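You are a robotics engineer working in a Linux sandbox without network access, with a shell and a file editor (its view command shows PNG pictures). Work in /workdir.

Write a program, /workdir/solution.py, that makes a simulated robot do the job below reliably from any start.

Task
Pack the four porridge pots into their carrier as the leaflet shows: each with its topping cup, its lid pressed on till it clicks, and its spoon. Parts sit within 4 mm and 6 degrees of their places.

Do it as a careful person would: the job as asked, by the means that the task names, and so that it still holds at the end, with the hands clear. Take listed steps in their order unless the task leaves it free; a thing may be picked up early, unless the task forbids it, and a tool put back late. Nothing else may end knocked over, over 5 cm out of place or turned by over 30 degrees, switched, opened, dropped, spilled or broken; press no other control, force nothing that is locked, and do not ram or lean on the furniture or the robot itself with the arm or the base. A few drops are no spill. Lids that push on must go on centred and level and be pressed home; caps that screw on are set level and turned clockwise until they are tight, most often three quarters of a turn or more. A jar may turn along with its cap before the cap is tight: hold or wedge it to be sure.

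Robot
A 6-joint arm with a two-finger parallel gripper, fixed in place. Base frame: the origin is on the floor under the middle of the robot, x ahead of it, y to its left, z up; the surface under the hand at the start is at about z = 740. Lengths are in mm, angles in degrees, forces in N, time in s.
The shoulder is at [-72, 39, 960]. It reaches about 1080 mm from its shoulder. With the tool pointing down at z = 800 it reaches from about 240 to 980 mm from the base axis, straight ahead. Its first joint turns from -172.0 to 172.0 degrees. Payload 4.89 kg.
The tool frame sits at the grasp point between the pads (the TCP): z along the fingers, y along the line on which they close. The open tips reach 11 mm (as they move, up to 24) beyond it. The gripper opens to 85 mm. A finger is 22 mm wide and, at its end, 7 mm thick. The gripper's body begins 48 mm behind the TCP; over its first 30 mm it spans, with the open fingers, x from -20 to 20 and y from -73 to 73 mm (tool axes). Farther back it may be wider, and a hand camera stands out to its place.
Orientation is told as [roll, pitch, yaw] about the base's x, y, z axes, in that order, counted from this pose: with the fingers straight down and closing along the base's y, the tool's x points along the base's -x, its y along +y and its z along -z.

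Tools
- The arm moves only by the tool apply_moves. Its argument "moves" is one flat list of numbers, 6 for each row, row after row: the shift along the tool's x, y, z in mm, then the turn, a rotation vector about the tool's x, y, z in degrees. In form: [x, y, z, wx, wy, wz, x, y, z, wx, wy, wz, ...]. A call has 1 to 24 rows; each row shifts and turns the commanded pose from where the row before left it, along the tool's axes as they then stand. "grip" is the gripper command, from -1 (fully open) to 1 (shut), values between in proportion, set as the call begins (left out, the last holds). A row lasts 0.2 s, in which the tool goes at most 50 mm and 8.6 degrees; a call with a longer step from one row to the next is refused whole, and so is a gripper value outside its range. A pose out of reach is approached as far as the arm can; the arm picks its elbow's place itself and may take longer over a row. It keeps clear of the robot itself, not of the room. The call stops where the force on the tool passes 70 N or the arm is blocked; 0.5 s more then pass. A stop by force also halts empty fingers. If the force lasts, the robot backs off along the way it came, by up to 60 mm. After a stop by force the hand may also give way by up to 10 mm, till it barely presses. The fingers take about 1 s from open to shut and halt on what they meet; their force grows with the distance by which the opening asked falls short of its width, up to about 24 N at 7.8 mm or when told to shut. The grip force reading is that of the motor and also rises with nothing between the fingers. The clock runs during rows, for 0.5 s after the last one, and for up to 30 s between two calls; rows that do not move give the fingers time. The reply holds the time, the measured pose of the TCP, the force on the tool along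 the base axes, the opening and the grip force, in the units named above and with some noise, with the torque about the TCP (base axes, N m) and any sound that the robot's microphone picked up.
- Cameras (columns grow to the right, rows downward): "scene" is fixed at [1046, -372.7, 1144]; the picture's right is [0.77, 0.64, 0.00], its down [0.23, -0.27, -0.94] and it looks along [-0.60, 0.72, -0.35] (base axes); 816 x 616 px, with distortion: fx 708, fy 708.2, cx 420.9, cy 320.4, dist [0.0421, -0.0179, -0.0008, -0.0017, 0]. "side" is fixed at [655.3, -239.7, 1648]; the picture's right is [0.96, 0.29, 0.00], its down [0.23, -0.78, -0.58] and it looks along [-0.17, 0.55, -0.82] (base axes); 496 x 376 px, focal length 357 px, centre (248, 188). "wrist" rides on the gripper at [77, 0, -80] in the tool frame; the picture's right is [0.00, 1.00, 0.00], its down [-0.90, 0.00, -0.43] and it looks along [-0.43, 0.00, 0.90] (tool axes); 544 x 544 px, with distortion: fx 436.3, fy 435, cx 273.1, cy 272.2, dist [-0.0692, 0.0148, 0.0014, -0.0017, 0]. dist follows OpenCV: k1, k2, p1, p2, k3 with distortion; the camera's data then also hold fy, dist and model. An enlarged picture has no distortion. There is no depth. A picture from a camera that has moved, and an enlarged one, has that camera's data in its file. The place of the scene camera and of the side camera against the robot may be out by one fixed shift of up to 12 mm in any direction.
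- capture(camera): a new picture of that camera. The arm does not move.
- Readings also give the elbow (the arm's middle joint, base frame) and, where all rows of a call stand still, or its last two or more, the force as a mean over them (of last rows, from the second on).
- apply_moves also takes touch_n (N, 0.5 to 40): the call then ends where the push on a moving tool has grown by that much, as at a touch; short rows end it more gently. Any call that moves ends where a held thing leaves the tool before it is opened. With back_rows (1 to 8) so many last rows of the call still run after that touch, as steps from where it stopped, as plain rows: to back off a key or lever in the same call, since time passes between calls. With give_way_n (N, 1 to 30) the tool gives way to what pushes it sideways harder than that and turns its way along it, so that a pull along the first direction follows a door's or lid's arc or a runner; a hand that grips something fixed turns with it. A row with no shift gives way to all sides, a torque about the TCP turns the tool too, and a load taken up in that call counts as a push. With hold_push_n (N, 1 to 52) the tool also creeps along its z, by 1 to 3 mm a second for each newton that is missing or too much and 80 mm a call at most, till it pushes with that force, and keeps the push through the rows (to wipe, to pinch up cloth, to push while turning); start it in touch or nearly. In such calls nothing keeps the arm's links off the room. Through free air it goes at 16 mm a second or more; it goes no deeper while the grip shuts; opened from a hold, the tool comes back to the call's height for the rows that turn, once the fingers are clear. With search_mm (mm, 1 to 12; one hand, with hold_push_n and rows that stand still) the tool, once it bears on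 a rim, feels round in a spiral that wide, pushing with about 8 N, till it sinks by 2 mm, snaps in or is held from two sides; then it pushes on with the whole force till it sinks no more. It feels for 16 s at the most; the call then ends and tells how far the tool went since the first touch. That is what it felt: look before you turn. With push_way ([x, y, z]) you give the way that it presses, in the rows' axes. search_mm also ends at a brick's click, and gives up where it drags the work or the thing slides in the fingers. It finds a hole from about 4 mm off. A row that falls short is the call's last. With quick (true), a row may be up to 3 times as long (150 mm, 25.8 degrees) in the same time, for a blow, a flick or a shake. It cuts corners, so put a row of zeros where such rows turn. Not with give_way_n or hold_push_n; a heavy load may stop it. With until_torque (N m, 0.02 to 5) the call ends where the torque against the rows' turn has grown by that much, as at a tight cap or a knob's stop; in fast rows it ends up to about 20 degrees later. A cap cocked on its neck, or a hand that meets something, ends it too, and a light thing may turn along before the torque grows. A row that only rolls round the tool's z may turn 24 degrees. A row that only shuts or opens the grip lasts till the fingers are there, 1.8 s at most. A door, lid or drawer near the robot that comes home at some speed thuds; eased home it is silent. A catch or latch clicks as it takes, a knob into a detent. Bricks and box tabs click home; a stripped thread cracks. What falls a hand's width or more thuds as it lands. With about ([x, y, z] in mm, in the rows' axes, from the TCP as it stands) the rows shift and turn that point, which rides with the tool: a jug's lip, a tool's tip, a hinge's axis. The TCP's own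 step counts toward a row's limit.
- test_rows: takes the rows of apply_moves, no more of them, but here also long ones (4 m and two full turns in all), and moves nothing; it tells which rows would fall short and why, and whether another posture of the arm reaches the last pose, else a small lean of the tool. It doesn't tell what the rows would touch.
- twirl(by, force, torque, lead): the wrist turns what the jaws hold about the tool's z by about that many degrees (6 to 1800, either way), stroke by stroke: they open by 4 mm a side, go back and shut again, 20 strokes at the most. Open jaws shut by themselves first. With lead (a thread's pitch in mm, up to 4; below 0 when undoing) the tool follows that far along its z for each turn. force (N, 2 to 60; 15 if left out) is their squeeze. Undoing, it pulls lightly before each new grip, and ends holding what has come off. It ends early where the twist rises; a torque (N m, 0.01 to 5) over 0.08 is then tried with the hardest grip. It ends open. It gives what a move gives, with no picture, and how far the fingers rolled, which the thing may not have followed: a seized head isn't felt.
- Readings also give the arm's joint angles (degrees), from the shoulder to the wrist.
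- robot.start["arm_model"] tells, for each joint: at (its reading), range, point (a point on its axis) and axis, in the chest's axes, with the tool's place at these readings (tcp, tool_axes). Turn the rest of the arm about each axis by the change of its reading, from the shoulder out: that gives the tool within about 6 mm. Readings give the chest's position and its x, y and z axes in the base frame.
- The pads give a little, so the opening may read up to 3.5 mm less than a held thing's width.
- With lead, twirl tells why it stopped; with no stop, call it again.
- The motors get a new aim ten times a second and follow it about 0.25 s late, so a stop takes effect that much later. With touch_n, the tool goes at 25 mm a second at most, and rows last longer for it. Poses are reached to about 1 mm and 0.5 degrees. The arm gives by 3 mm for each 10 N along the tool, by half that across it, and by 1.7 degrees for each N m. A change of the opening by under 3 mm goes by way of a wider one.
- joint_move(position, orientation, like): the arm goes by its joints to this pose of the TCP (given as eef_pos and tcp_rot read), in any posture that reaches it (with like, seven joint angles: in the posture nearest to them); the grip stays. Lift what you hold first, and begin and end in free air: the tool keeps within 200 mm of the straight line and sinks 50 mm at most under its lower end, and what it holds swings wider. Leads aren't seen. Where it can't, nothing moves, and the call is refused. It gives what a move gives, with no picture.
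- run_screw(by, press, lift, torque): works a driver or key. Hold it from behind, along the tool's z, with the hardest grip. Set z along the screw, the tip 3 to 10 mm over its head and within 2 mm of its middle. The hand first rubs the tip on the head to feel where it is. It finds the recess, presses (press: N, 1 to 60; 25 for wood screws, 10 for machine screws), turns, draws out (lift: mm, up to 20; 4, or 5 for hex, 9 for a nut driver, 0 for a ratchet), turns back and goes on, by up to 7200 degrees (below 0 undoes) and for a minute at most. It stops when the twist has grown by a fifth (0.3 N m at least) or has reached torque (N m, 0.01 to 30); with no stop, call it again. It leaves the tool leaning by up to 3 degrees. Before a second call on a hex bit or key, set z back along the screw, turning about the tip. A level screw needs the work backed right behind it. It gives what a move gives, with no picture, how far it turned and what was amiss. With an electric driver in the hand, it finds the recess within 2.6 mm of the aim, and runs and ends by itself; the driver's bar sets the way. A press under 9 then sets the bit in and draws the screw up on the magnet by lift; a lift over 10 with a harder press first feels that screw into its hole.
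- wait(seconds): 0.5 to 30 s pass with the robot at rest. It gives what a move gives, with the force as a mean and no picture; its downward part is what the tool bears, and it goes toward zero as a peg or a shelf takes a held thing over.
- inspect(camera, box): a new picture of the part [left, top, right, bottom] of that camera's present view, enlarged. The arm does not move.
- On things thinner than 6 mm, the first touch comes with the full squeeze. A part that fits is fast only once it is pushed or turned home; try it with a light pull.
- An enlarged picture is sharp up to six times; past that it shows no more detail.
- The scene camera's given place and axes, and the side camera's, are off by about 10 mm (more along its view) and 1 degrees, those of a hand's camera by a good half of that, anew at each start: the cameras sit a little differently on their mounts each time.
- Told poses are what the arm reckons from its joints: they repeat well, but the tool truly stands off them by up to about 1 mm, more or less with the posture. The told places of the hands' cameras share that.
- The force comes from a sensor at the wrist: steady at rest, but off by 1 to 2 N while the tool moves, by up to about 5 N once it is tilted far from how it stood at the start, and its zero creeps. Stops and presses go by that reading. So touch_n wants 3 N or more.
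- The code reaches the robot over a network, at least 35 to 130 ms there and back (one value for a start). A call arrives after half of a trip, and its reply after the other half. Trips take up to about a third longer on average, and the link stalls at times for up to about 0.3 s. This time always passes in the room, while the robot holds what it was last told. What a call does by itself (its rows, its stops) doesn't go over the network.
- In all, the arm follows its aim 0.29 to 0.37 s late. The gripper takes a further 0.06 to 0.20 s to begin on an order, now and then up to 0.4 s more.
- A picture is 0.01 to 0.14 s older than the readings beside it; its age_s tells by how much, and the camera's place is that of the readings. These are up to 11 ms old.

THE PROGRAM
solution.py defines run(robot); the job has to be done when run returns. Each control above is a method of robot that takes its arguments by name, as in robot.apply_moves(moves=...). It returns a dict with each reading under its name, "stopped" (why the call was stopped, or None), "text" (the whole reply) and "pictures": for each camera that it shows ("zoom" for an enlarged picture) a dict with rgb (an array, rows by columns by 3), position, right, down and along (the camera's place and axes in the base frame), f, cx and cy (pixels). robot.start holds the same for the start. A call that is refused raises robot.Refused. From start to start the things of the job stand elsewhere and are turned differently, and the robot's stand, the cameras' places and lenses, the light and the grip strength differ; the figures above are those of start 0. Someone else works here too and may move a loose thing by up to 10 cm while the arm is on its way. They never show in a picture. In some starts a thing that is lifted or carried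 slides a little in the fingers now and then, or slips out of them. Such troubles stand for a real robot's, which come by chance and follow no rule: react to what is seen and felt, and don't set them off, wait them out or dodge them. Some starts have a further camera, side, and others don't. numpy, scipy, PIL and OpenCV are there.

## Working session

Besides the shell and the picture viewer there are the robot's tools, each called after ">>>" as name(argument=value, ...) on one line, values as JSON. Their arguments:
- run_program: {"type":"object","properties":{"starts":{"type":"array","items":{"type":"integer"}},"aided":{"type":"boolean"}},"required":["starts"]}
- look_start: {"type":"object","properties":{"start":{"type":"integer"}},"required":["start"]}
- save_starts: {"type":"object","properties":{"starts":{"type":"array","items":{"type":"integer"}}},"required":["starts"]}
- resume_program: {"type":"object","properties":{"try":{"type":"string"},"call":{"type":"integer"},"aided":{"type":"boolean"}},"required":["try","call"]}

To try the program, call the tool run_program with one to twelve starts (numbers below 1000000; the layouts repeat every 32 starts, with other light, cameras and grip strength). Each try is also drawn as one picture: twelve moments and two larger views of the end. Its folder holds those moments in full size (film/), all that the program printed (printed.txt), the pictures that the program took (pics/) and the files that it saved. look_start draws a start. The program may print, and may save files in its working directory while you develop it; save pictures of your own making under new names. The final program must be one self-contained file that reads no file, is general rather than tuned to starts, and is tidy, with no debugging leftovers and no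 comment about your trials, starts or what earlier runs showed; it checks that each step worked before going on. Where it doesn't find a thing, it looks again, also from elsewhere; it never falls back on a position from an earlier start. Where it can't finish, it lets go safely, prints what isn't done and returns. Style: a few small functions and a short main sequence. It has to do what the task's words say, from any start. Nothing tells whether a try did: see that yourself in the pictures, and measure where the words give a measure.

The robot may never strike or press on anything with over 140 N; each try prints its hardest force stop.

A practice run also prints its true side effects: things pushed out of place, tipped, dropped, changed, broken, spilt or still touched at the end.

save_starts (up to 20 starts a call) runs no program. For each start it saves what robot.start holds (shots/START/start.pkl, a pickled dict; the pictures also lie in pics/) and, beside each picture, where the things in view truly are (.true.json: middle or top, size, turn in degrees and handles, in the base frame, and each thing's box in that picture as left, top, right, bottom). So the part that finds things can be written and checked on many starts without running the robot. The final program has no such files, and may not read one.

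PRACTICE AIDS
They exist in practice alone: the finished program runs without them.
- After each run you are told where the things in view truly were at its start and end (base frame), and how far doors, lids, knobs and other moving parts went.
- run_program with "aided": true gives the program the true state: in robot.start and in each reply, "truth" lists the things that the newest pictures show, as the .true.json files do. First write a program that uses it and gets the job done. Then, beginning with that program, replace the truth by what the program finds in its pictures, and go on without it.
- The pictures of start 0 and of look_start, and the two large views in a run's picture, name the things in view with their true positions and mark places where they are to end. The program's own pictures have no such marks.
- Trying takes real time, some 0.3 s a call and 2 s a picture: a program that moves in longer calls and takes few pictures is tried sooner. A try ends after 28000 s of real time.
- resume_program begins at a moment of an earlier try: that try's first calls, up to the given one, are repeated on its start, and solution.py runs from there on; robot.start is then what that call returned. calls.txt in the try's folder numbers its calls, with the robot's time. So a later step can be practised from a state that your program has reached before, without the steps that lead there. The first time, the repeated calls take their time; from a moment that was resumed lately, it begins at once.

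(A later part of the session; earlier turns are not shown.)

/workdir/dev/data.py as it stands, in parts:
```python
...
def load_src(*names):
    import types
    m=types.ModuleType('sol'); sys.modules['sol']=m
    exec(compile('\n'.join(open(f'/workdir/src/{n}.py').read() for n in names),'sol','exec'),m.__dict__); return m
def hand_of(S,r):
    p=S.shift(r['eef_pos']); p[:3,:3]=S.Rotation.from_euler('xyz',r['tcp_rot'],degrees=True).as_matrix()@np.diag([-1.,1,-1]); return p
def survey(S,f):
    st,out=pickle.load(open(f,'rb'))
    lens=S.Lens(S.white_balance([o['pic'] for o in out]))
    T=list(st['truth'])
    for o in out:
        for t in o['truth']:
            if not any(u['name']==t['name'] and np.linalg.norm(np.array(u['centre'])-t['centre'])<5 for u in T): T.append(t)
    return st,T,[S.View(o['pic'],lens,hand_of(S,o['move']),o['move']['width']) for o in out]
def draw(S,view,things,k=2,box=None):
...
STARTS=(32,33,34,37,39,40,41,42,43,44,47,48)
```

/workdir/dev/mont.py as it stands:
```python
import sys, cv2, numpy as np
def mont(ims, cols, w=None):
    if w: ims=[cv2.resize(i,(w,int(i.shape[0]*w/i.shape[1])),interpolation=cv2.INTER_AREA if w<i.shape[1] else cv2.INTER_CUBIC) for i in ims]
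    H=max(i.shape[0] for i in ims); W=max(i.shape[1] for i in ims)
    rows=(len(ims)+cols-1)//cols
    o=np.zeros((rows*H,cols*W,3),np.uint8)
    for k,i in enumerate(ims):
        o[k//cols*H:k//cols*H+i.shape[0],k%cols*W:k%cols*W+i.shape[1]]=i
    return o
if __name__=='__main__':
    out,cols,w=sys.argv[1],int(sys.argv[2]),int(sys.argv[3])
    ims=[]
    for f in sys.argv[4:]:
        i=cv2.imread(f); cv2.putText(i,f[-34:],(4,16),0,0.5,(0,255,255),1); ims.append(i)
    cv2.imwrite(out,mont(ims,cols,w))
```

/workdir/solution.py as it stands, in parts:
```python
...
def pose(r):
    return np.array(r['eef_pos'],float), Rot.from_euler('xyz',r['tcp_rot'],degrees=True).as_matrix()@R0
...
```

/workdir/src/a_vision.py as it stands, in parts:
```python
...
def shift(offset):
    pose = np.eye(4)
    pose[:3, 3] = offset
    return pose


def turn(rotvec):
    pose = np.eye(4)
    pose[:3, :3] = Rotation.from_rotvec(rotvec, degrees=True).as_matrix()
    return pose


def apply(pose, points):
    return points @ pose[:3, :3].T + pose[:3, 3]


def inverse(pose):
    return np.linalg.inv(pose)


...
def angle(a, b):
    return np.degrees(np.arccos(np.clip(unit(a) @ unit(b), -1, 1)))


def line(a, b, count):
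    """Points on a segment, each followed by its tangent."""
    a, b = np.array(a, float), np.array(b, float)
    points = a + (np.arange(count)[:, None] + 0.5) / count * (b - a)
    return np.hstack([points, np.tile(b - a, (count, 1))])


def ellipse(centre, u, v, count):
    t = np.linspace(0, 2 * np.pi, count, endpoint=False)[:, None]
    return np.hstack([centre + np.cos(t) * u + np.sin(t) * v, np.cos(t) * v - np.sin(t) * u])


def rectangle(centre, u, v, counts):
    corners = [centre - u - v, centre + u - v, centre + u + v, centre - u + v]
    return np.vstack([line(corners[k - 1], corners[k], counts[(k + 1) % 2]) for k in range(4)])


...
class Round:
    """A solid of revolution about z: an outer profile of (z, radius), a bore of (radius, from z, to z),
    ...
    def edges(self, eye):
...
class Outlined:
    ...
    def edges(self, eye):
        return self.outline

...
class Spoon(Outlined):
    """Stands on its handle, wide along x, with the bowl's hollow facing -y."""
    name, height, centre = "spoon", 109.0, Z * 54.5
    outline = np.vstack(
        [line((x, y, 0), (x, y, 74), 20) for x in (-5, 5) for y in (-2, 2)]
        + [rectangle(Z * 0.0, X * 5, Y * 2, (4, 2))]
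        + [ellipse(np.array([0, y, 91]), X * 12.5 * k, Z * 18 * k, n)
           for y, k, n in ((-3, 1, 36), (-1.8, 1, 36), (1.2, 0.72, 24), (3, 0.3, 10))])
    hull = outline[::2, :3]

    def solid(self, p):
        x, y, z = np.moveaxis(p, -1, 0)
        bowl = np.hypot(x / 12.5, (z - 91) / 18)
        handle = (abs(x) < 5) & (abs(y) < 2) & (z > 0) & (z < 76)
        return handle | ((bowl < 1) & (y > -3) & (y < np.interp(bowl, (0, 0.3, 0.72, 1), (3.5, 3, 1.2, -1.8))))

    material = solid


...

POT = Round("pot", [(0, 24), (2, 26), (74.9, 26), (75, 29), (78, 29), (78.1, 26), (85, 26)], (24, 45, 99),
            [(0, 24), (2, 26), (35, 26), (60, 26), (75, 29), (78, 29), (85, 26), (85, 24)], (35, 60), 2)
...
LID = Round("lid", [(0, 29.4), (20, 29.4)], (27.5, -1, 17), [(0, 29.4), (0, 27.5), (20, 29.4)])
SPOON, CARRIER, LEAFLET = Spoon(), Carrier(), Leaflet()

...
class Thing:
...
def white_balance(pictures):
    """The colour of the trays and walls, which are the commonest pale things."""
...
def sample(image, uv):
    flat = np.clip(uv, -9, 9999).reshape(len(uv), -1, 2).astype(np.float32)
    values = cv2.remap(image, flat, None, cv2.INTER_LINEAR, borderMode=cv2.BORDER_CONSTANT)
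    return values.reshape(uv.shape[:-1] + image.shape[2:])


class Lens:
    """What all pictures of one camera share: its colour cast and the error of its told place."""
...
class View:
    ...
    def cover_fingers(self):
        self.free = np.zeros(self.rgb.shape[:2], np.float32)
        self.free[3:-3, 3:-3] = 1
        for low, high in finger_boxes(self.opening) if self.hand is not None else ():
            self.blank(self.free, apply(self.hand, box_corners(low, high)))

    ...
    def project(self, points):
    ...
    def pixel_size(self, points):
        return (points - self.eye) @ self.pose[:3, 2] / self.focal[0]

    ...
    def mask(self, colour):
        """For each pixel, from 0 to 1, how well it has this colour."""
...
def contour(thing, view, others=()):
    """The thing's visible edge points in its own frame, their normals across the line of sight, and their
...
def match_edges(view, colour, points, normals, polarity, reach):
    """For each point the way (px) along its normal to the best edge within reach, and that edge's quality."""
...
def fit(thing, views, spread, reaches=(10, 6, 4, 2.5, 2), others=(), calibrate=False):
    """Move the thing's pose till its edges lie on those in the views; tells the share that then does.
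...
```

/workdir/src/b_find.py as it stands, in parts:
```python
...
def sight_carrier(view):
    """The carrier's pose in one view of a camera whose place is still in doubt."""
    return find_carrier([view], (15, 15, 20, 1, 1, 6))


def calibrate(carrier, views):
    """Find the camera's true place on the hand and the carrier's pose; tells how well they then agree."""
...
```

>>> run_program(starts=[36,41], aided=true)

```text
start 36: the program ran to its end; ended at 191 s after 148 calls; force stops 0; side effects: none; picture: runs/010_start36/film.png
truly, at the start (base frame, mm): pot carrier middle [499.0, 467.0, 756.0], turned -45.0 degrees; porridge pot middle [74.0, 598.0, 782.0], turned -124.0 degrees; hazelnut cup middle [208.0, 651.0, 764.0], turned 52.0 degrees; porridge spoon middle [213.0, 535.0, 804.0], turned -45.0 degrees; porridge pot middle [409.0, 798.0, 782.0], turned -28.0 degrees; chocolate cup middle [664.0, 295.0, 764.0], turned 20.0 degrees; porridge spoon middle [142.0, 606.0, 804.0], turned -45.0 degrees; porridge pot middle [184.0, 782.0, 787.0], turned -128.0 degrees; raspberry cup middle [472.0, 659.0, 754.0], turned 49.0 degrees; porridge spoon middle [573.0, 159.0, 804.0], turned -45.0 degrees; porridge pot middle [349.0, 482.0, 782.0], turned 133.0 degrees; banana cup middle [383.0, 381.0, 754.0], turned 42.0 degrees; porridge spoon middle [644.0, 89.0, 804.0], turned -45.0 degrees; pot lid middle [713.0, 401.0, 756.0], turned 116.0 degrees; pot lid middle [800.0, 273.0, 760.0], turned -125.0 degrees; pot lid middle [870.0, 167.0, 750.0], turned 155.0 degrees
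truly, at the end (base frame, mm): pot carrier middle [499.0, 467.0, 756.0], turned -45.0 degrees; porridge pot middle [74.0, 598.0, 782.0], turned -124.0 degrees; hazelnut cup middle [208.0, 651.0, 764.0], turned 52.0 degrees; porridge spoon middle [213.0, 535.0, 804.0], turned -45.0 degrees; porridge pot middle [409.0, 798.0, 782.0], turned -28.0 degrees; chocolate cup middle [664.0, 295.0, 764.0], turned 20.0 degrees; porridge spoon middle [142.0, 606.0, 804.0], turned -45.0 degrees; porridge pot middle [184.0, 782.0, 787.0], turned -128.0 degrees; raspberry cup middle [472.0, 659.0, 754.0], turned 49.0 degrees; porridge spoon middle [573.0, 159.0, 804.0], turned -45.0 degrees; porridge pot middle [349.0, 482.0, 782.0], turned 133.0 degrees; banana cup middle [383.0, 381.0, 754.0], turned 42.0 degrees; porridge spoon middle [644.0, 89.0, 804.0], turned -45.0 degrees; pot lid middle [713.0, 401.0, 756.0], turned 116.0 degrees; pot lid middle [800.0, 273.0, 760.0], turned -125.0 degrees; pot lid middle [870.0, 167.0, 750.0], turned 155.0 degrees

start 41: the program ran to its end; ended at 202 s after 148 calls; force stops 0; side effects: none; picture: runs/010_start41/film.png
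truly, at the start (base frame, mm): pot carrier middle [451.0, 423.0, 756.0], turned 41.0 degrees; porridge pot middle [160.0, 692.0, 782.0], turned 113.0 degrees; hazelnut cup middle [501.0, 267.0, 754.0], turned 88.0 degrees; porridge spoon middle [248.0, 500.0, 804.0], turned -45.0 degrees; porridge pot middle [278.0, 738.0, 792.0], turned -28.0 degrees; chocolate cup middle [611.0, 68.0, 754.0], turned 125.0 degrees; porridge spoon middle [177.0, 571.0, 804.0], turned -45.0 degrees; porridge pot middle [299.0, 568.0, 792.0], turned -10.0 degrees; raspberry cup middle [207.0, 465.0, 754.0], turned -165.0 degrees; porridge spoon middle [602.0, 146.0, 804.0], turned -45.0 degrees; porridge pot middle [420.0, 829.0, 767.0], turned 138.0 degrees; banana cup middle [695.0, 442.0, 754.0], turned -136.0 degrees; porridge spoon middle [672.0, 76.0, 804.0], turned -45.0 degrees; pot lid middle [760.0, 210.0, 760.0], turned -46.0 degrees; pot lid middle [899.0, 154.0, 750.0], turned 103.0 degrees; pot lid middle [810.0, 72.0, 750.0], turned 172.0 degrees
truly, at the end (base frame, mm): pot carrier middle [451.0, 423.0, 756.0], turned 41.0 degrees; porridge pot middle [160.0, 692.0, 782.0], turned 113.0 degrees; hazelnut cup middle [501.0, 267.0, 754.0], turned 88.0 degrees; porridge spoon middle [248.0, 500.0, 804.0], turned -45.0 degrees; porridge pot middle [278.0, 738.0, 792.0], turned -28.0 degrees; chocolate cup middle [611.0, 68.0, 754.0], turned 125.0 degrees; porridge spoon middle [177.0, 571.0, 804.0], turned -45.0 degrees; porridge pot middle [299.0, 568.0, 792.0], turned -10.0 degrees; raspberry cup middle [207.0, 465.0, 754.0], turned -165.0 degrees; porridge spoon middle [602.0, 146.0, 804.0], turned -45.0 degrees; porridge pot middle [420.0, 829.0, 767.0], turned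 138.0 degrees; banana cup middle [695.0, 442.0, 754.0], turned -136.0 degrees; porridge spoon middle [672.0, 76.0, 804.0], turned -45.0 degrees; pot lid middle [760.0, 210.0, 760.0], turned -46.0 degrees; pot lid middle [899.0, 154.0, 750.0], turned 103.0 degrees; pot lid middle [810.0, 72.0, 750.0], turned 172.0 degrees
```

```bash
cd /workdir/dev && cp ../solution.py closeup_prog.py && cat > t6.py <<'E'
from data import *
S=load_src('a_vision','b_find'); np.set_printoptions(suppress=True,precision=2,linewidth=200)
def load(n):
    st,out=pickle.load(open(f'/workdir/runs/010_start{n}/data.pkl','rb'))
    lens=S.Lens(S.white_balance([o['pic'] for o in out]))
    V=[S.View(o['pic'],lens,hand_of(S,o['move']),85) for o in out]
    c=S.Thing(S.CARRIER); print('cal',S.calibrate(c,V[:3]),lens.error[:3,3])
    G=[]
    for k in range(3,len(out),4):
        t=out[k]['tag']; name=t['name'].split()
        shape={'pot':S.POT,'cup':S.PALE_CUP if name[0]=='banana' else S.CUP,'lid':S.LID,'spoon':S.SPOON}[name[-1]]
        for v in V[k:k+4]: v.cover_fingers()
        ZV=[S.View(o['zoom'],lens,hand_of(S,o['move']),85) for o in out[k:k+4]]
        p=S.Thing(shape,name[0],S.shift([*t['centre'][:2],round(t['foot_top_z'][0],-1)])@S.turn(S.Z*t['yaw']))
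        if name[-1]!='cup': p.colour=max([d[0] for d in S.DAYS],key=lambda c:sum(S.sample(v.mask(c),v.project(p.hull)).sum() for v in V[k:k+4]))
        G.append((p,V[k:k+4],ZV,t))
    return G
if __name__=='__main__':
  ims=[]
  for n in (36,41):
    for p,V,ZV,t in load(n):
        q=S.fit(p,V,S.LOOSE); pv=[]
        for v in V:
            d=p.at(p.pose); qq=S.fit(d,[v],S.LOOSE); pv.append('%.2f %s %.1f'%(qq,(d.middle-p.middle).round(1),S.angle(d.pose[:3,2],S.Z)))
        print(p,'%.2f'%q,p.middle-t['centre'],'%.2f'%p.pose[2,3],'%.1f'%S.angle(p.pose[:3,2],S.Z),'|',' | '.join(pv))
        if n==36 and p.colour not in('raspberry',): ims+=[draw(S,v,[p],1) for v in ZV[:3]]
  print(ZV[0].rgb.shape)
  cv2.imwrite('/workdir/view/a.png',mont(ims[:3]+ims[3:6]+ims[6:9]+ims[12:15],4,500))
E
python3 t6.py
```

```text
cal 0.9012432182555579 [ 1.01 -2.54 -0.97]
blue pot 0.53 [0.63 1.05 1.44] 740.94 0.2 | 0.58 [ 0.4  0.6 -0.7] 1.2 | 0.60 [ 0.6 -0.1 -0.1] 0.3 | 0.65 [ 0.4 -0.6 -0.5] 0.8 | 0.76 [ 0.7  0.4 -1.3] 1.8
chocolate cup 0.54 [ 2.    1.08 -0.48] 749.53 1.4 | 0.55 [ 1.6 -1.6 -2. ] 0.7 | 0.67 [ 1.7  0.7 -1. ] 0.3 | 0.58 [-0.4  0.1 -0.3] 0.4 | 0.84 [-0.1  0.4 -1.9] 0.6
banana cup 0.49 [2.22 1.74 1.62] 741.63 2.4 | 0.61 [-0.2  0.3  3.1] 5.8 | 0.48 [-0.1 -0.8  1.7] 3.1 | 0.56 [ 0.1 -1.2  0.6] 0.9 | 0.75 [-0.5 -0.1  5.6] 1.6
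raspberry cup 0.64 [1.88 1.1  0.51] 740.51 0.5 | 0.56 [ 0.5  0.5 -0.7] 0.9 | 0.68 [-0.4 -0.4  0.8] 0.7 | 0.62 [ 0.3 -0.6  0.1] 0.7 | 0.79 [ 0.1 -0.3 -0.2] 1.7
yellow lid 0.67 [ 1.84  0.59 -0.66] 749.34 0.6 | 0.73 [ 1.2 -1.7 -2.3] 0.6 | 0.73 [ 1.4  0.6 -1.1] 1.5 | 0.70 [-0.6  0.6 -1.5] 1.0 | 0.82 [-0.1 -0.  -0.6] 0.5
red spoon 0.51 [0.72 1.77 0.38] 749.88 0.2 | 0.65 [ 0.4 -0.2  6.6] 9.0 | 0.65 [ 1.9  2.1 -2.6] 2.4 | 0.62 [-4.   3.9  1.8] 10.7 | 0.59 [-0.5  1.8 -3.9] 1.2
green spoon 0.48 [1.8  0.82 1.13] 750.63 0.5 | 0.56 [ 3.4 -2.6  1.2] 8.6 | 0.61 [ 0.4  0.7 -0.9] 1.6 | 0.66 [-4.3  4.2 -1. ] 8.2 | 0.43 [ 0.4  0.4 -4.8] 1.7
cal 0.8924730526545118 [ 1.11 -4.32 10.07]
green pot 0.63 [-1.42  0.78  0.3 ] 749.80 0.3 | 0.58 [-0.   0.2 -0.3] 0.7 | 0.64 [ 0.3  0.5 -0.4] 0.5 | 0.58 [-0.  -0.  -0.1] 0.3 | 0.78 [ 0.2  0.3 -0.6] 0.3
chocolate cup 0.49 [-1.25  0.99 -0.65] 739.35 1.2 | 0.25 [-1.8  0.7 -2.7] 8.2 | 0.38 [ 9.2  0.2 -8.4] 3.6 | 0.48 [-0.6  6.  -6.5] 2.6 | 0.65 [ 0.2  0.1 -0.7] 0.3
banana cup 0.52 [-0.18  0.71  2.4 ] 742.49 6.4 | 0.63 [-1.7  0.7  2.4] 5.7 | 0.57 [-1.3 -0.2  2.1] 6.0 | 0.59 [-1.2  0.   2.5] 6.1 | 0.72 [-0.9 -0.3  5. ] 5.4
raspberry cup 0.73 [-1.3   0.59 -0.09] 739.91 0.1 | 0.68 [-0.1 -0.1 -0.2] 0.4 | 0.68 [-0.1 -0.5  0.6] 0.5 | 0.66 [0.5 0.1 0.5] 0.5 | 0.79 [-0.1 -0.4  1.1] 2.2
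red lid 0.71 [-0.97  1.3  -1.32] 748.69 0.2 | 0.65 [ 0.3 -1.4 -1.5] 1.2 | 0.69 [ 1.1  0.2 -1. ] 0.3 | 0.70 [-0.2  1.1 -1.2] 1.1 | 0.80 [-0.1  0.1  0.4] 1.6
red spoon 0.51 [-1.42  0.54 -0.19] 749.31 0.1 | 0.51 [ 4.7 -4.5 -0.1] 7.2 | 0.58 [-0.1  0.1 -2.3] 5.6 | 0.61 [-0.3  0.8  5.5] 9.6 | 0.58 [-0.2  1.2 -3.1] 1.0
yellow spoon 0.53 [-1.14  0.01 -0.46] 749.04 0.5 | 0.58 [ 7.4 -6.3 -4. ] 6.9 | 0.67 [ 2.   2.1 -2. ] 1.2 | 0.43 [ 1.6 -2.2  6.1] 6.0 | 0.57 [-0.1  1.4 -2.8] 0.8
(544, 544, 3)
```

View /workdir/view/a.png

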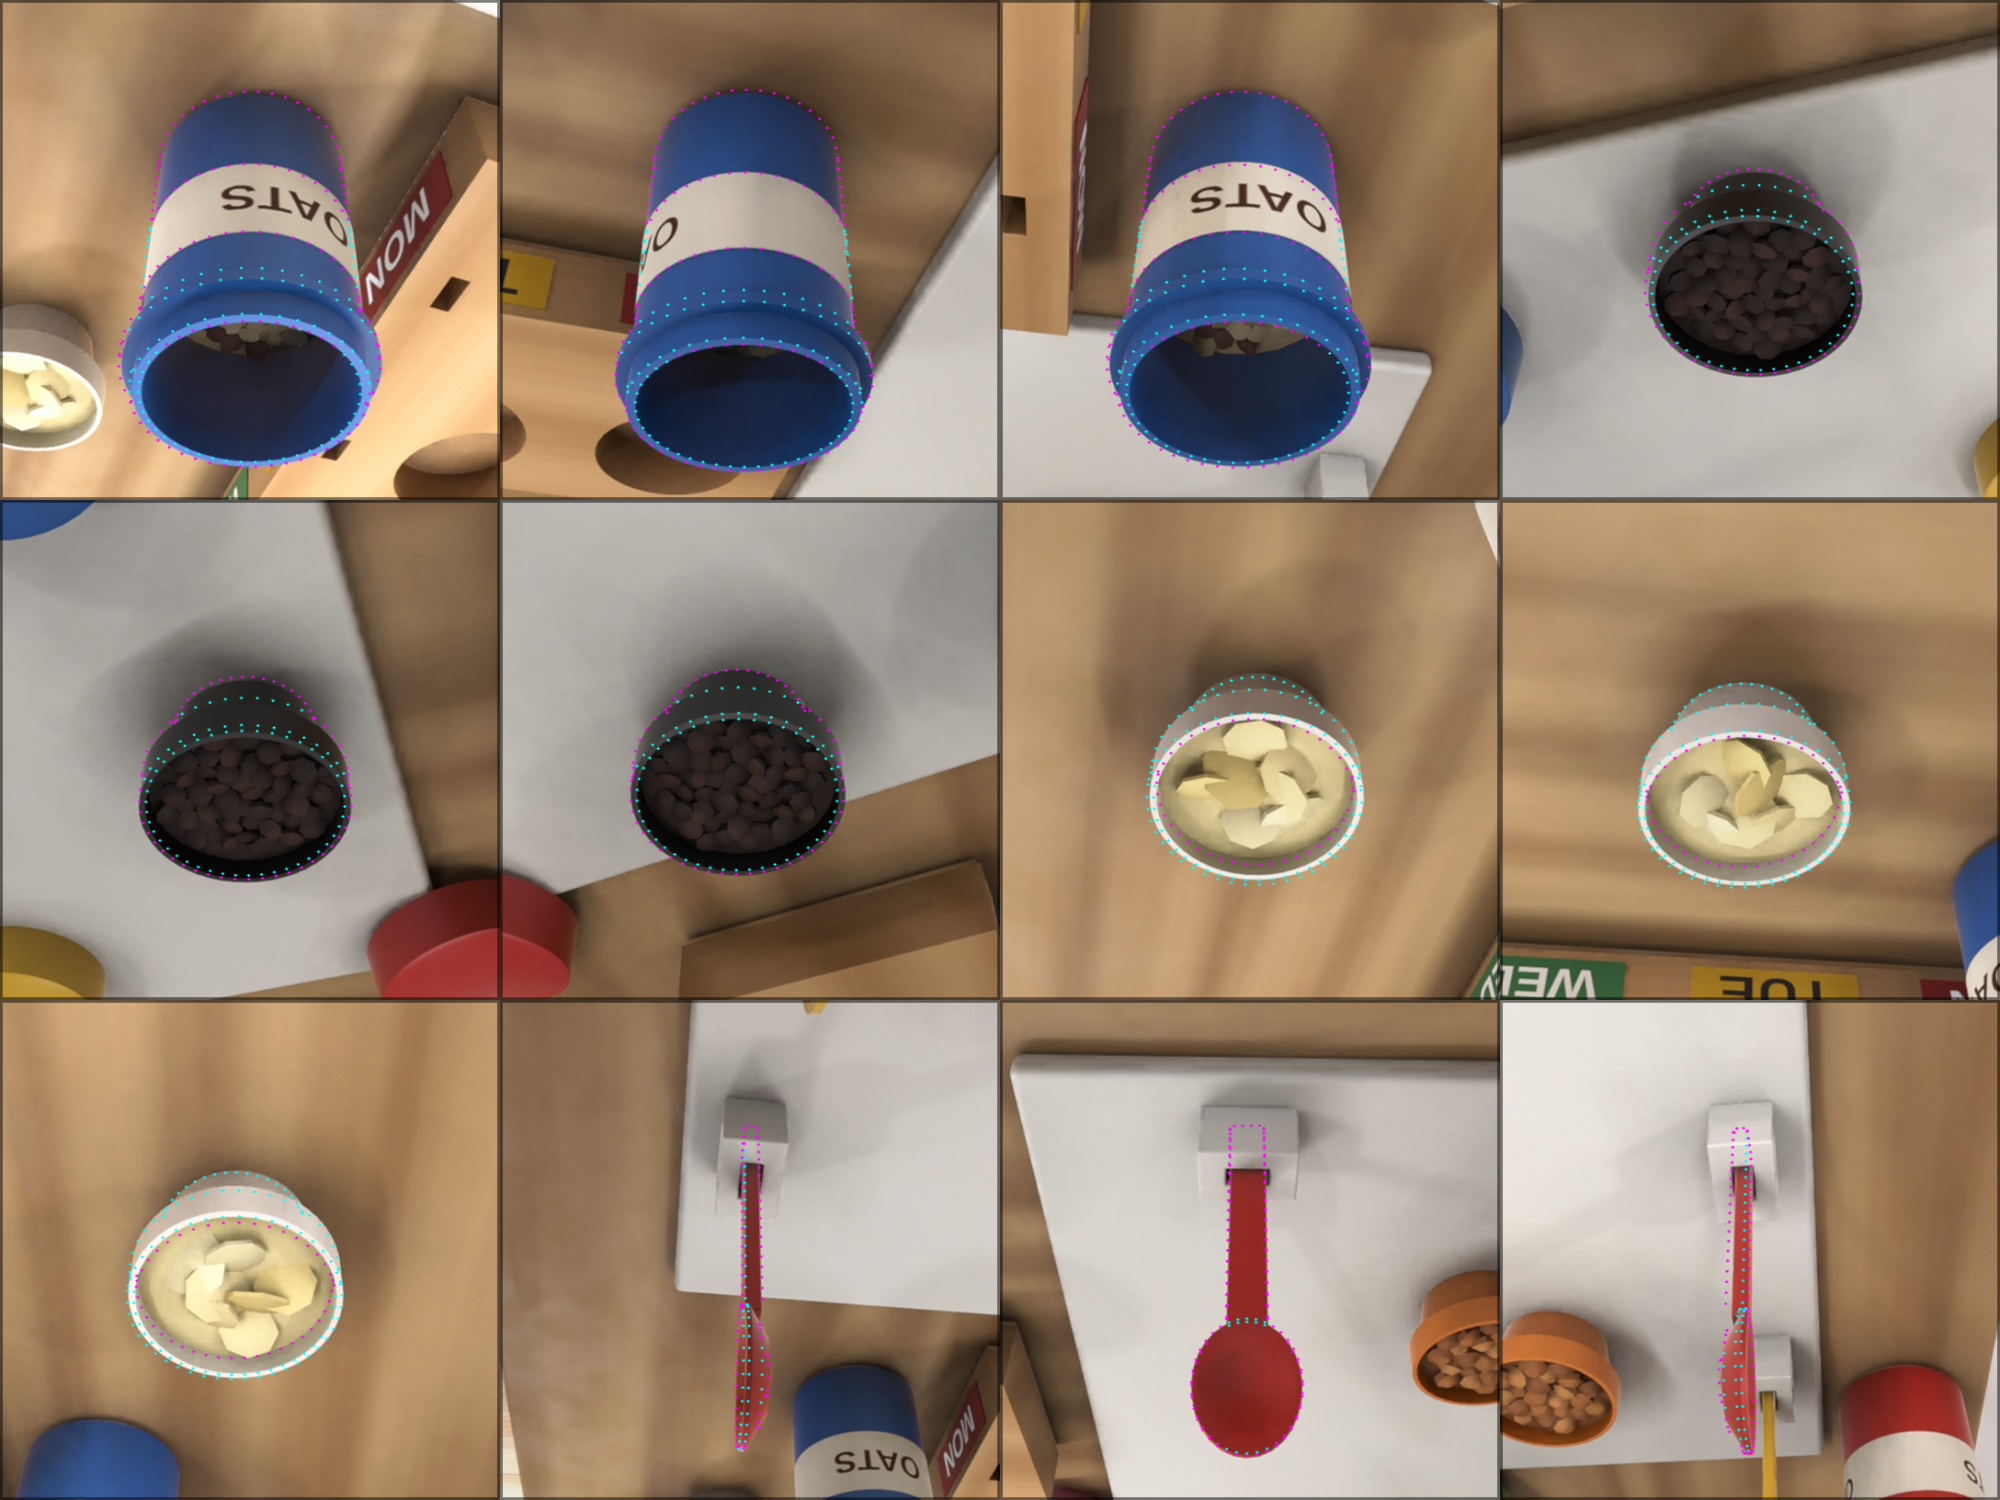

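```bash
cd /workdir/dev && cat > t7.py <<'E'
from t6 import *
# rectified meridian planes: silhouette profile as seen from the side-most views
G=load(36); ims=[]
for idx in (0,2,4,5):
    p,V,ZV,t=G[idx]; S.fit(p,V,(15,15,.01,.01,.01,10))
    v=ZV[0]; d=p.at(p.pose); S.fit(d,[v],(15,15,.01,.01,.01,.01),(10,6,4))
    c=v.project(d.middle+S.Z*(d.shape.height/2-12)); k=3
    im=cv2.warpAffine(v.rgb[...,::-1].copy(),np.array([[-k,0,480+k*c[0]],[0,-k,420+k*c[1]]]),(960,900),flags=cv2.INTER_CUBIC)
    P,N,pol=S.contour(d,v)
    for (u,w),q in zip(v.project(S.apply(d.pose,P)),pol): cv2.circle(im,(int(480-k*(u-c[0])),int(420-k*(w-c[1]))),2,(255,0,255) if q else (255,255,0),-1)
    ims.append(im)
cv2.imwrite('/workdir/view/a.png',mont(ims,2,800))
E
python3 t7.py
```

```text
cal 0.9012432182555579 [ 1.01 -2.54 -0.97]
```

View /workdir/view/a.png

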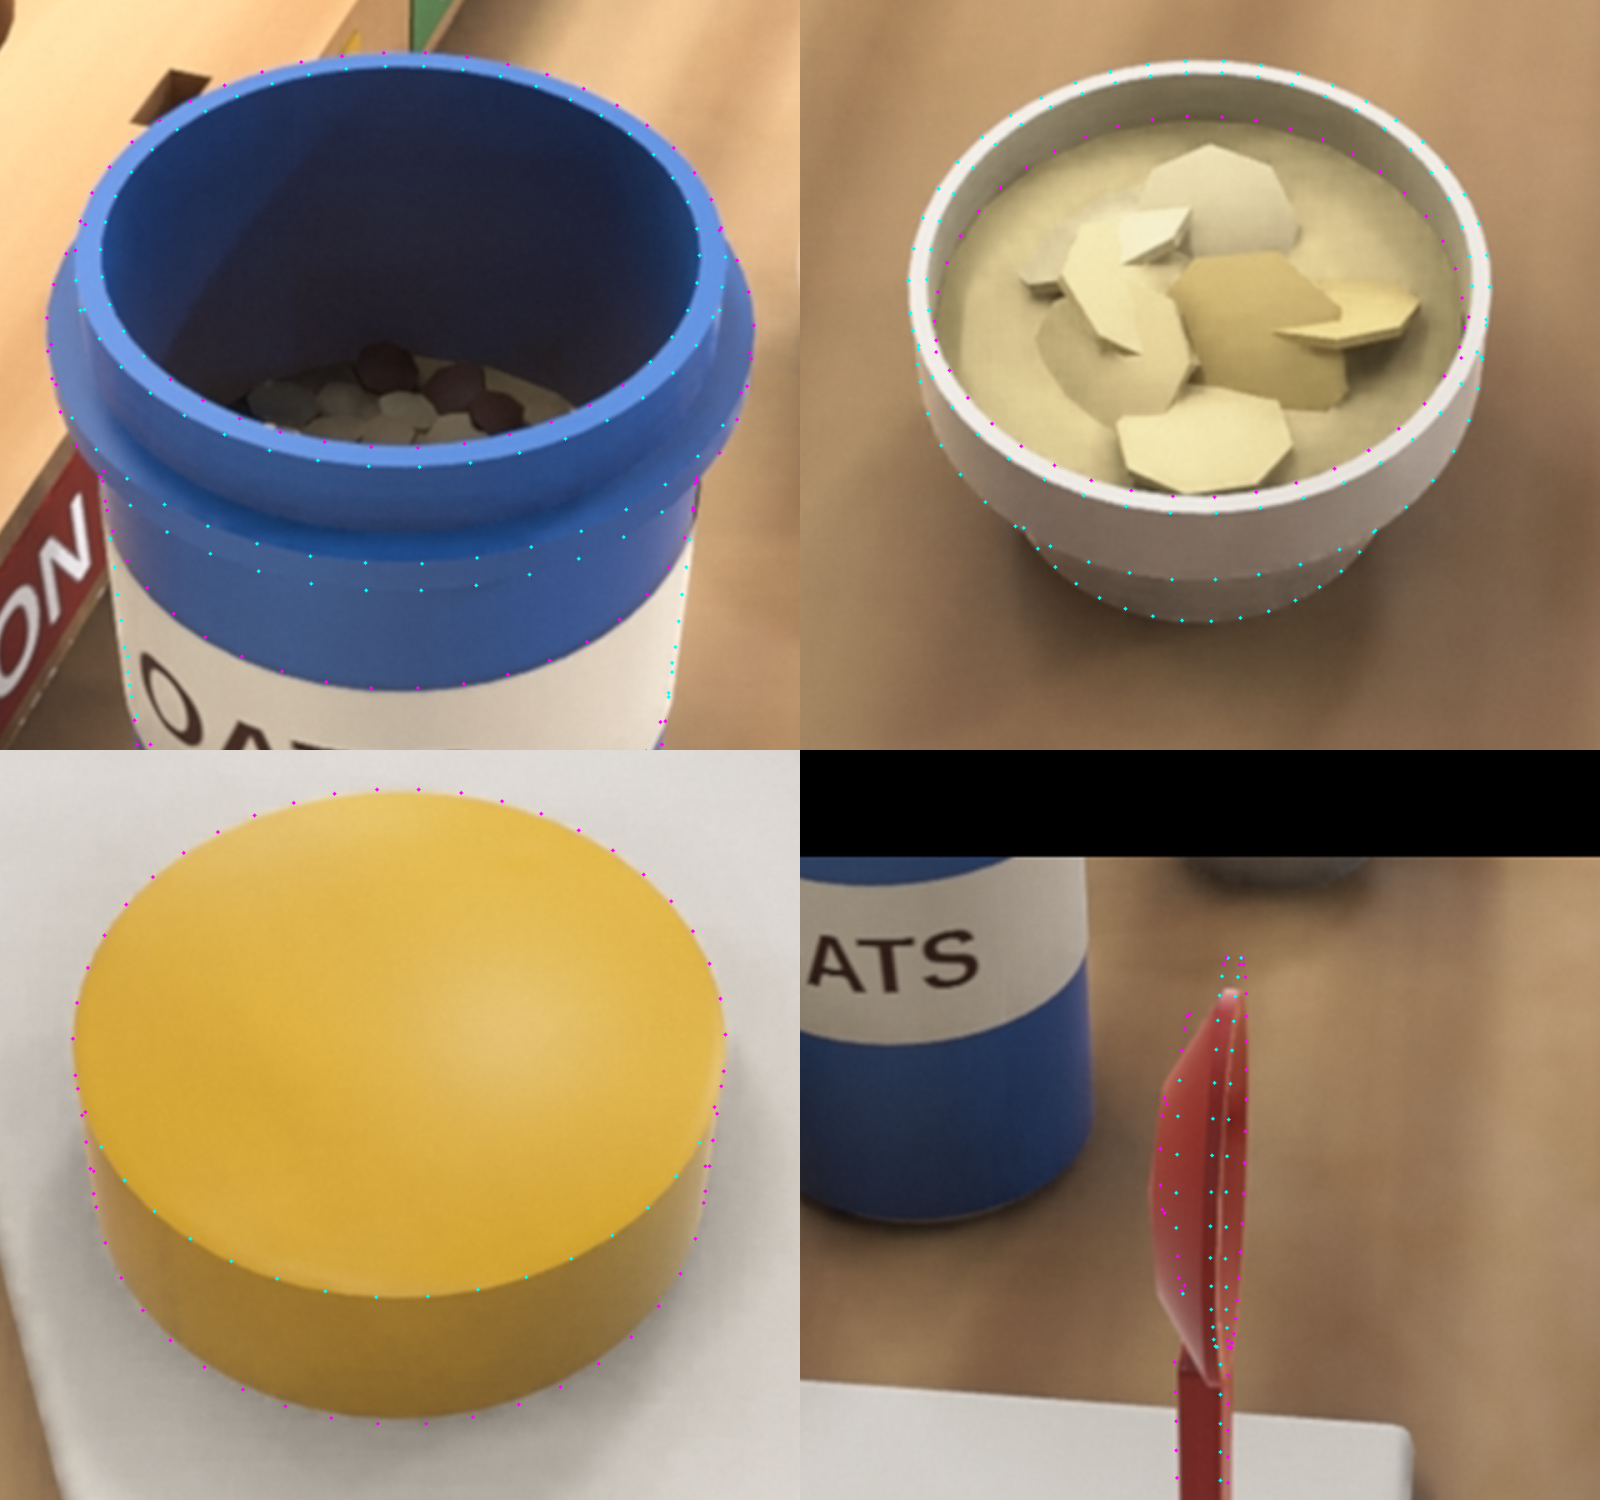

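```bash
cd /workdir/dev && cat > t8.py <<'E'
from t6 import *
from scipy.spatial import cKDTree
X,Y,Z=np.eye(3)
def pot(d):
    rb,z1,z2,zf,rf,h,rn,ri,zc,rl=d
    return S.Round('pot',[(0,24),(zc,rb),(74.9,rb),(75,rf),(zf,rf),(zf+.1,rn),(h,rn)],(ri,45,99),[(0,24),(zc,rb),(z1,rl),(z2,rl),(75,rf),(zf,rf),(h,rn),(h,ri)],(z1,z2),2)
def cup(d,pale=False):
    r0,r1,zc,rc,h,ri,zf=d
    return S.Round('cup',[(0,r0),(zc-.1,r1),(zc,rc),(h,rc)],(ri,zf,99),[(0,r0),(zc,rc),(h,rc),(h,ri)]+[(zf,ri-.2)]*pale,(-1,99) if pale else (0,0))
def lid(d):
    r0,r1,h=d
    return S.Round('lid',[(0,r0),(h,r1)],(27.5,-1,17),[(0,r0),(0,27.5),(h,r1)])
def spoon(d):
    w,t,zc,a,b,y0,y1,k2,y2,y3=d
    s=S.Spoon()
    s.outline=np.vstack([S.line((x,y,0),(x,y,74),20) for x in(-w,w) for y in(-t,t)]+[S.rectangle(Z*0.,X*w,Y*t,(4,2))]+[S.ellipse(np.array([0,y,zc]),X*a*k,Z*b*k,n) for y,k,n in((y0,1,36),(y1,1,36),(y2,k2,24),(y3,.15,10))])
    def solid(p):
        x,y,z=np.moveaxis(p,-1,0); bowl=np.hypot(x/a,(z-zc)/b)
        return ((abs(x)<w)&(abs(y)<t)&(z>0)&(z<76))|((bowl<1)&(y>y0)&(y<np.interp(bowl,(0,.15,k2,1),(y3+.2,y3,y2,y1))))
    s.solid=s.material=solid
    return s
G=load(36)+load(41)
for name,make,d in(('pot',pot,[26,35,60,78,29,85,26,24,2,26]),('cup',cup,[19,22.5,18,26,28,24.4,21.5]),('lid',lid,[29.4,29.4,20]),('spoon',spoon,[5,2,91,12.5,18,-3,-1.8,.6,2,3.2])):
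    d=np.array(d,float); d0=d.copy(); items=[g for g in G if g[0].shape.name==name]
    for it in range(6):
        A=np.zeros((len(d),len(d))); B=np.zeros(len(d)); sup=[]; off=[]
        for p,V,ZV,t in items:
            mk=(lambda d:make(d,True)) if p.colour=='banana' else make
            p.shape=mk(d); p.pose[2,3]=round(t['foot_top_z'][0],-1)
            S.fit(p,V,(15,15,.01,.01,.01,10 if name=='spoon' else .01))
            for v in ZV:
                q=p.at(p.pose); sup.append(S.fit(q,[v],(.3,.3,.3,.05,.05,.05),(6,4,3,3)))
                P,N,pol=S.contour(q,v); eye=S.apply(S.inverse(q.pose),v.eye); E=q.shape.edges(eye)[:,:3]; idx=cKDTree(E).query(P)[1]
                W=S.apply(q.pose,P); w,ql=S.match_edges(v,q.colour,W,N@q.pose[:3,:3].T,pol,3); px=v.pixel_size(W)
                J=[]
                for k in range(len(d)):
                    e=d.copy(); e[k]+=.001; E2=mk(e).edges(eye)[:,:3]
                    J.append(((E2-E)[idx]*N).sum(1)/.001/px if len(E2)==len(E) else 0*px)
                J=np.c_[np.array(J).T,N/px[:,None]]; wt=ql**2/(1+w**2)
                H=(J.T*wt)@J; g=(J.T*wt)@w; n=len(d); H[n:,n:]+=np.eye(3)*10; g[n:]-=10*S.apply(S.inverse(p.pose),q.pose[:3,3])
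                K=H[:n,n:]@np.linalg.inv(H[n:,n:]); A+=H[:n,:n]-K@H[n:,:n]; B+=g[:n]-K@g[n:]
        d+=np.linalg.solve(A+np.eye(len(d))*3,B-3*(d-d0))
    print(name,d,'%.2f'%np.mean(sup))
    for p,V,ZV,t in items:
        q=S.fit(p,V,S.LOOSE); pv=[]
        for v in V:
            e=p.at(p.pose); qq=S.fit(e,[v],S.LOOSE); pv.append('%.2f %s %.1f'%(qq,(e.middle-p.middle).round(1),S.angle(e.pose[:3,2],S.Z)))
        print('  ',p,'%.2f'%q,'%.2f'%p.pose[2,3],'%.1f'%S.angle(p.pose[:3,2],S.Z),'|',' | '.join(pv))
E
python3 t8.py
```

```text
cal 0.9012432182555579 [ 1.01 -2.54 -0.97]
cal 0.8924730526545118 [ 1.11 -4.32 10.07]
pot [26.21 34.93 60.25 78.17 28.91 85.12 25.99 23.85  3.46 26.3 ] 0.68
   blue pot 0.60 740.85 0.1 | 0.69 [ 0.7  0.3 -0.9] 0.6 | 0.70 [ 0.1  0.  -0.1] 0.2 | 0.75 [-0.2 -0.2 -0.7] 0.4 | 0.78 [ 0.4  0.4 -0.9] 1.6
   green pot 0.71 749.80 0.1 | 0.64 [ 0.2 -0.2 -0.5] 0.2 | 0.72 [ 0.3  0.4 -0.4] 0.2 | 0.68 [-0.1  0.  -0.1] 0.1 | 0.79 [ 0.1  0.  -0.2] 0.2
cup [18.99 22.89 18.1  26.04 28.13 24.34 22.49] 0.63
   chocolate cup 0.52 749.36 1.3 | 0.53 [ 2.  -2.  -2.7] 1.0 | 0.65 [ 1.9  0.7 -1.2] 0.2 | 0.57 [-0.3  0.  -0.2] 0.5 | 0.81 [-0.1  0.4 -2. ] 0.8
   banana cup 0.51 741.40 2.4 | 0.62 [-0.   0.3  2.8] 5.6 | 0.51 [-0.7 -1.1  2. ] 2.0 | 0.55 [-0.  -0.9  0.4] 0.8 | 0.75 [-0.5  0.1  5.4] 1.8
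   raspberry cup 0.65 740.44 0.5 | 0.58 [ 0.5  0.5 -0.7] 0.9 | 0.69 [-0.2 -0.2  0.6] 0.5 | 0.62 [ 0.2 -0.6  0.1] 0.6 | 0.81 [ 0.1 -0.2 -0.4] 1.4
   chocolate cup 0.48 739.29 1.0 | 0.25 [ 0.6 -4.9 -4.4] 5.5 | 0.38 [10.   0.1 -9.3] 3.6 | 0.47 [-0.8  5.6 -6.3] 2.6 | 0.61 [ 0.2  0.1 -0.6] 0.1
   banana cup 0.53 742.15 6.1 | 0.64 [-1.6  0.7  2.3] 5.5 | 0.59 [-1.4 -0.2  2.1] 5.7 | 0.59 [-1.3  0.1  2.4] 5.9 | 0.72 [-0.9 -0.2  4.9] 4.3
   raspberry cup 0.76 739.82 0.1 | 0.70 [ 0.  -0.1 -0.3] 0.3 | 0.71 [-0.  -0.4  0.4] 0.3 | 0.68 [0.5 0.1 0.4] 0.4 | 0.81 [-0.1 -0.4  0.8] 1.8
lid [29.44 29.49 19.03] 0.65
   yellow lid 0.69 750.21 0.6 | 0.74 [ 0.9 -1.1 -1.6] 0.2 | 0.72 [ 0.3  0.3 -0.2] 1.0 | 0.72 [-0.5  0.  -0.9] 0.6 | 0.82 [-0.1  0.1 -1.1] 0.8
   red lid 0.76 749.55 0.3 | 0.67 [ 0.  -0.6 -0.6] 0.3 | 0.70 [ 0.7  0.2 -0.9] 0.4 | 0.71 [-0.   0.6 -0.7] 0.5 | 0.81 [-0.2  0.3 -0.1] 3.3
spoon [ 4.85  1.81 90.77 12.41 18.24 -2.3  -1.22  0.5   3.38  4.18] 0.51
   red spoon 0.56 750.31 0.5 | 0.63 [ 1.4 -0.7  4.2] 5.3 | 0.67 [ 1.3  1.2 -2.2] 2.0 | 0.62 [-0.5  0.1  0.3] 3.2 | 0.65 [-0.4  1.3 -2.1] 1.1
   green spoon 0.49 751.22 0.8 | 0.64 [-0.8  1.   5.1] 10.8 | 0.64 [-0.3 -0.3 -0.7] 1.1 | 0.60 [-2.2  1.9 -1.9] 2.2 | 0.39 [ 2.6 -1.1 -9.7] 7.1
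   red spoon 0.58 749.33 0.1 | 0.59 [ 4.9 -4.7  0.2] 6.6 | 0.62 [-0.2 -0.2 -1.4] 3.8 | 0.63 [-1.3  2.   1.7] 7.6 | 0.65 [-0.2  0.7 -2.2] 0.5
   yellow spoon 0.61 749.21 0.2 | 0.58 [ 4.4 -3.5 -4.1] 2.0 | 0.68 [ 1.   1.  -1.6] 1.7 | 0.56 [ 3.4 -4.2  6. ] 2.5 | 0.63 [-0.1  1.1 -1.6] 1.0
```

```bash
cd /workdir && python3 - <<'E'
s=open('src/a_vision.py').read()
a=s.index('POT = Round('); b=s.index('SPOON, CARRIER, LEAFLET =')
s=s[:a]+'''POT = Round("pot", [(0, 24), (3, 26.15), (74.9, 26.15), (75, 28.9), (78, 28.9), (78.1, 26), (85, 26)], (23.9, 45, 99),
            [(0, 24), (3, 26.15), (35, 26.25), (60.2, 26.25), (75, 28.9), (78, 28.9), (85, 26), (85, 23.9)], (35, 60.2), 2)
CUP_PROFILE = [(0, 19), (17.9, 22.8), (18, 26), (28, 26)]
CUP_RINGS = [(0, 19), (18, 26), (28, 26), (28, 24.35)]
CUP = Round("cup", CUP_PROFILE, (24.35, 22, 99), CUP_RINGS)
PALE_CUP = Round("cup", CUP_PROFILE, (24.35, 22, 99), CUP_RINGS + [(22, 24.2)], (-1, 99))
LID = Round("lid", [(0, 29.45), (19.3, 29.45)], (27.5, -1, 17), [(0, 29.45), (0, 27.5), (19.3, 29.45)])
'''+s[b:]
s=s.replace("for y, k, n in ((-3, 1, 36), (-1.8, 1, 36), (1.2, 0.72, 24), (3, 0.3, 10))])","for y, k, n in ((-2.2, 1, 36), (-1.2, 1, 36), (3.3, 0.5, 24), (4.1, 0.15, 8))])")
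s=s.replace("(y > -3) & (y < np.interp(bowl, (0, 0.3, 0.72, 1), (3.5, 3, 1.2, -1.8))))","(y > -2.2) & (y < np.interp(bowl, (0.15, 0.5, 1), (4.1, 3.3, -1.2))))")
open('src/a_vision.py','w').write(s)
E
cd dev && python3 - <<'E'
from data import *
S=load_src('a_vision','b_find'); np.set_printoptions(suppress=True,precision=1,linewidth=200)
for n in STARTS:
    st,T,V=survey(S,f'/workdir/runs/009_start{n}/data.pkl'); t=[t for t in T if 'carrier' in t['name']][0]; o=[]
    for k,v in enumerate(V):
        p=S.sight_carrier(v)
        if p is not None: o.append('%d:%.0f/%.2f'%(k,np.linalg.norm(p[:2,3]-t['centre'][:2]),S.fit(S.Thing(S.CARRIER,None,p),[v],(15,15,20,1,1,6),(2,))))
    print(n,*o)
E
```

```text
32 1:8/0.81 2:8/0.85 6:162/0.56 10:7/0.87 11:6/0.86
33 2:19/0.77 6:19/0.87 7:17/0.87 10:16/0.88 11:18/0.87
34 1:12/0.74 6:11/0.86 7:10/0.86 10:10/0.87 11:9/0.87
37 1:8/0.81 2:5/0.85 6:5/0.88 7:7/0.83 10:4/0.85 11:3/0.87
39 1:9/0.82 2:9/0.83 6:9/0.84 7:9/0.84 10:7/0.88 11:8/0.88
40 1:9/0.77 2:9/0.75 6:9/0.84 7:10/0.86 10:9/0.87 11:8/0.87
41 1:4/0.80 2:3/0.83 10:5/0.85 11:3/0.84
42 1:8/0.81 2:6/0.87 10:6/0.88 11:8/0.88
43 1:2/0.79 2:2/0.84 10:2/0.87 11:2/0.87
44 6:2/0.87 7:2/0.85 10:1/0.87 11:1/0.88
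47 1:12/0.79 2:13/0.79 10:13/0.87 11:12/0.86
48 1:7/0.81 6:5/0.82 7:4/0.88 10:5/0.84 11:7/0.87
```

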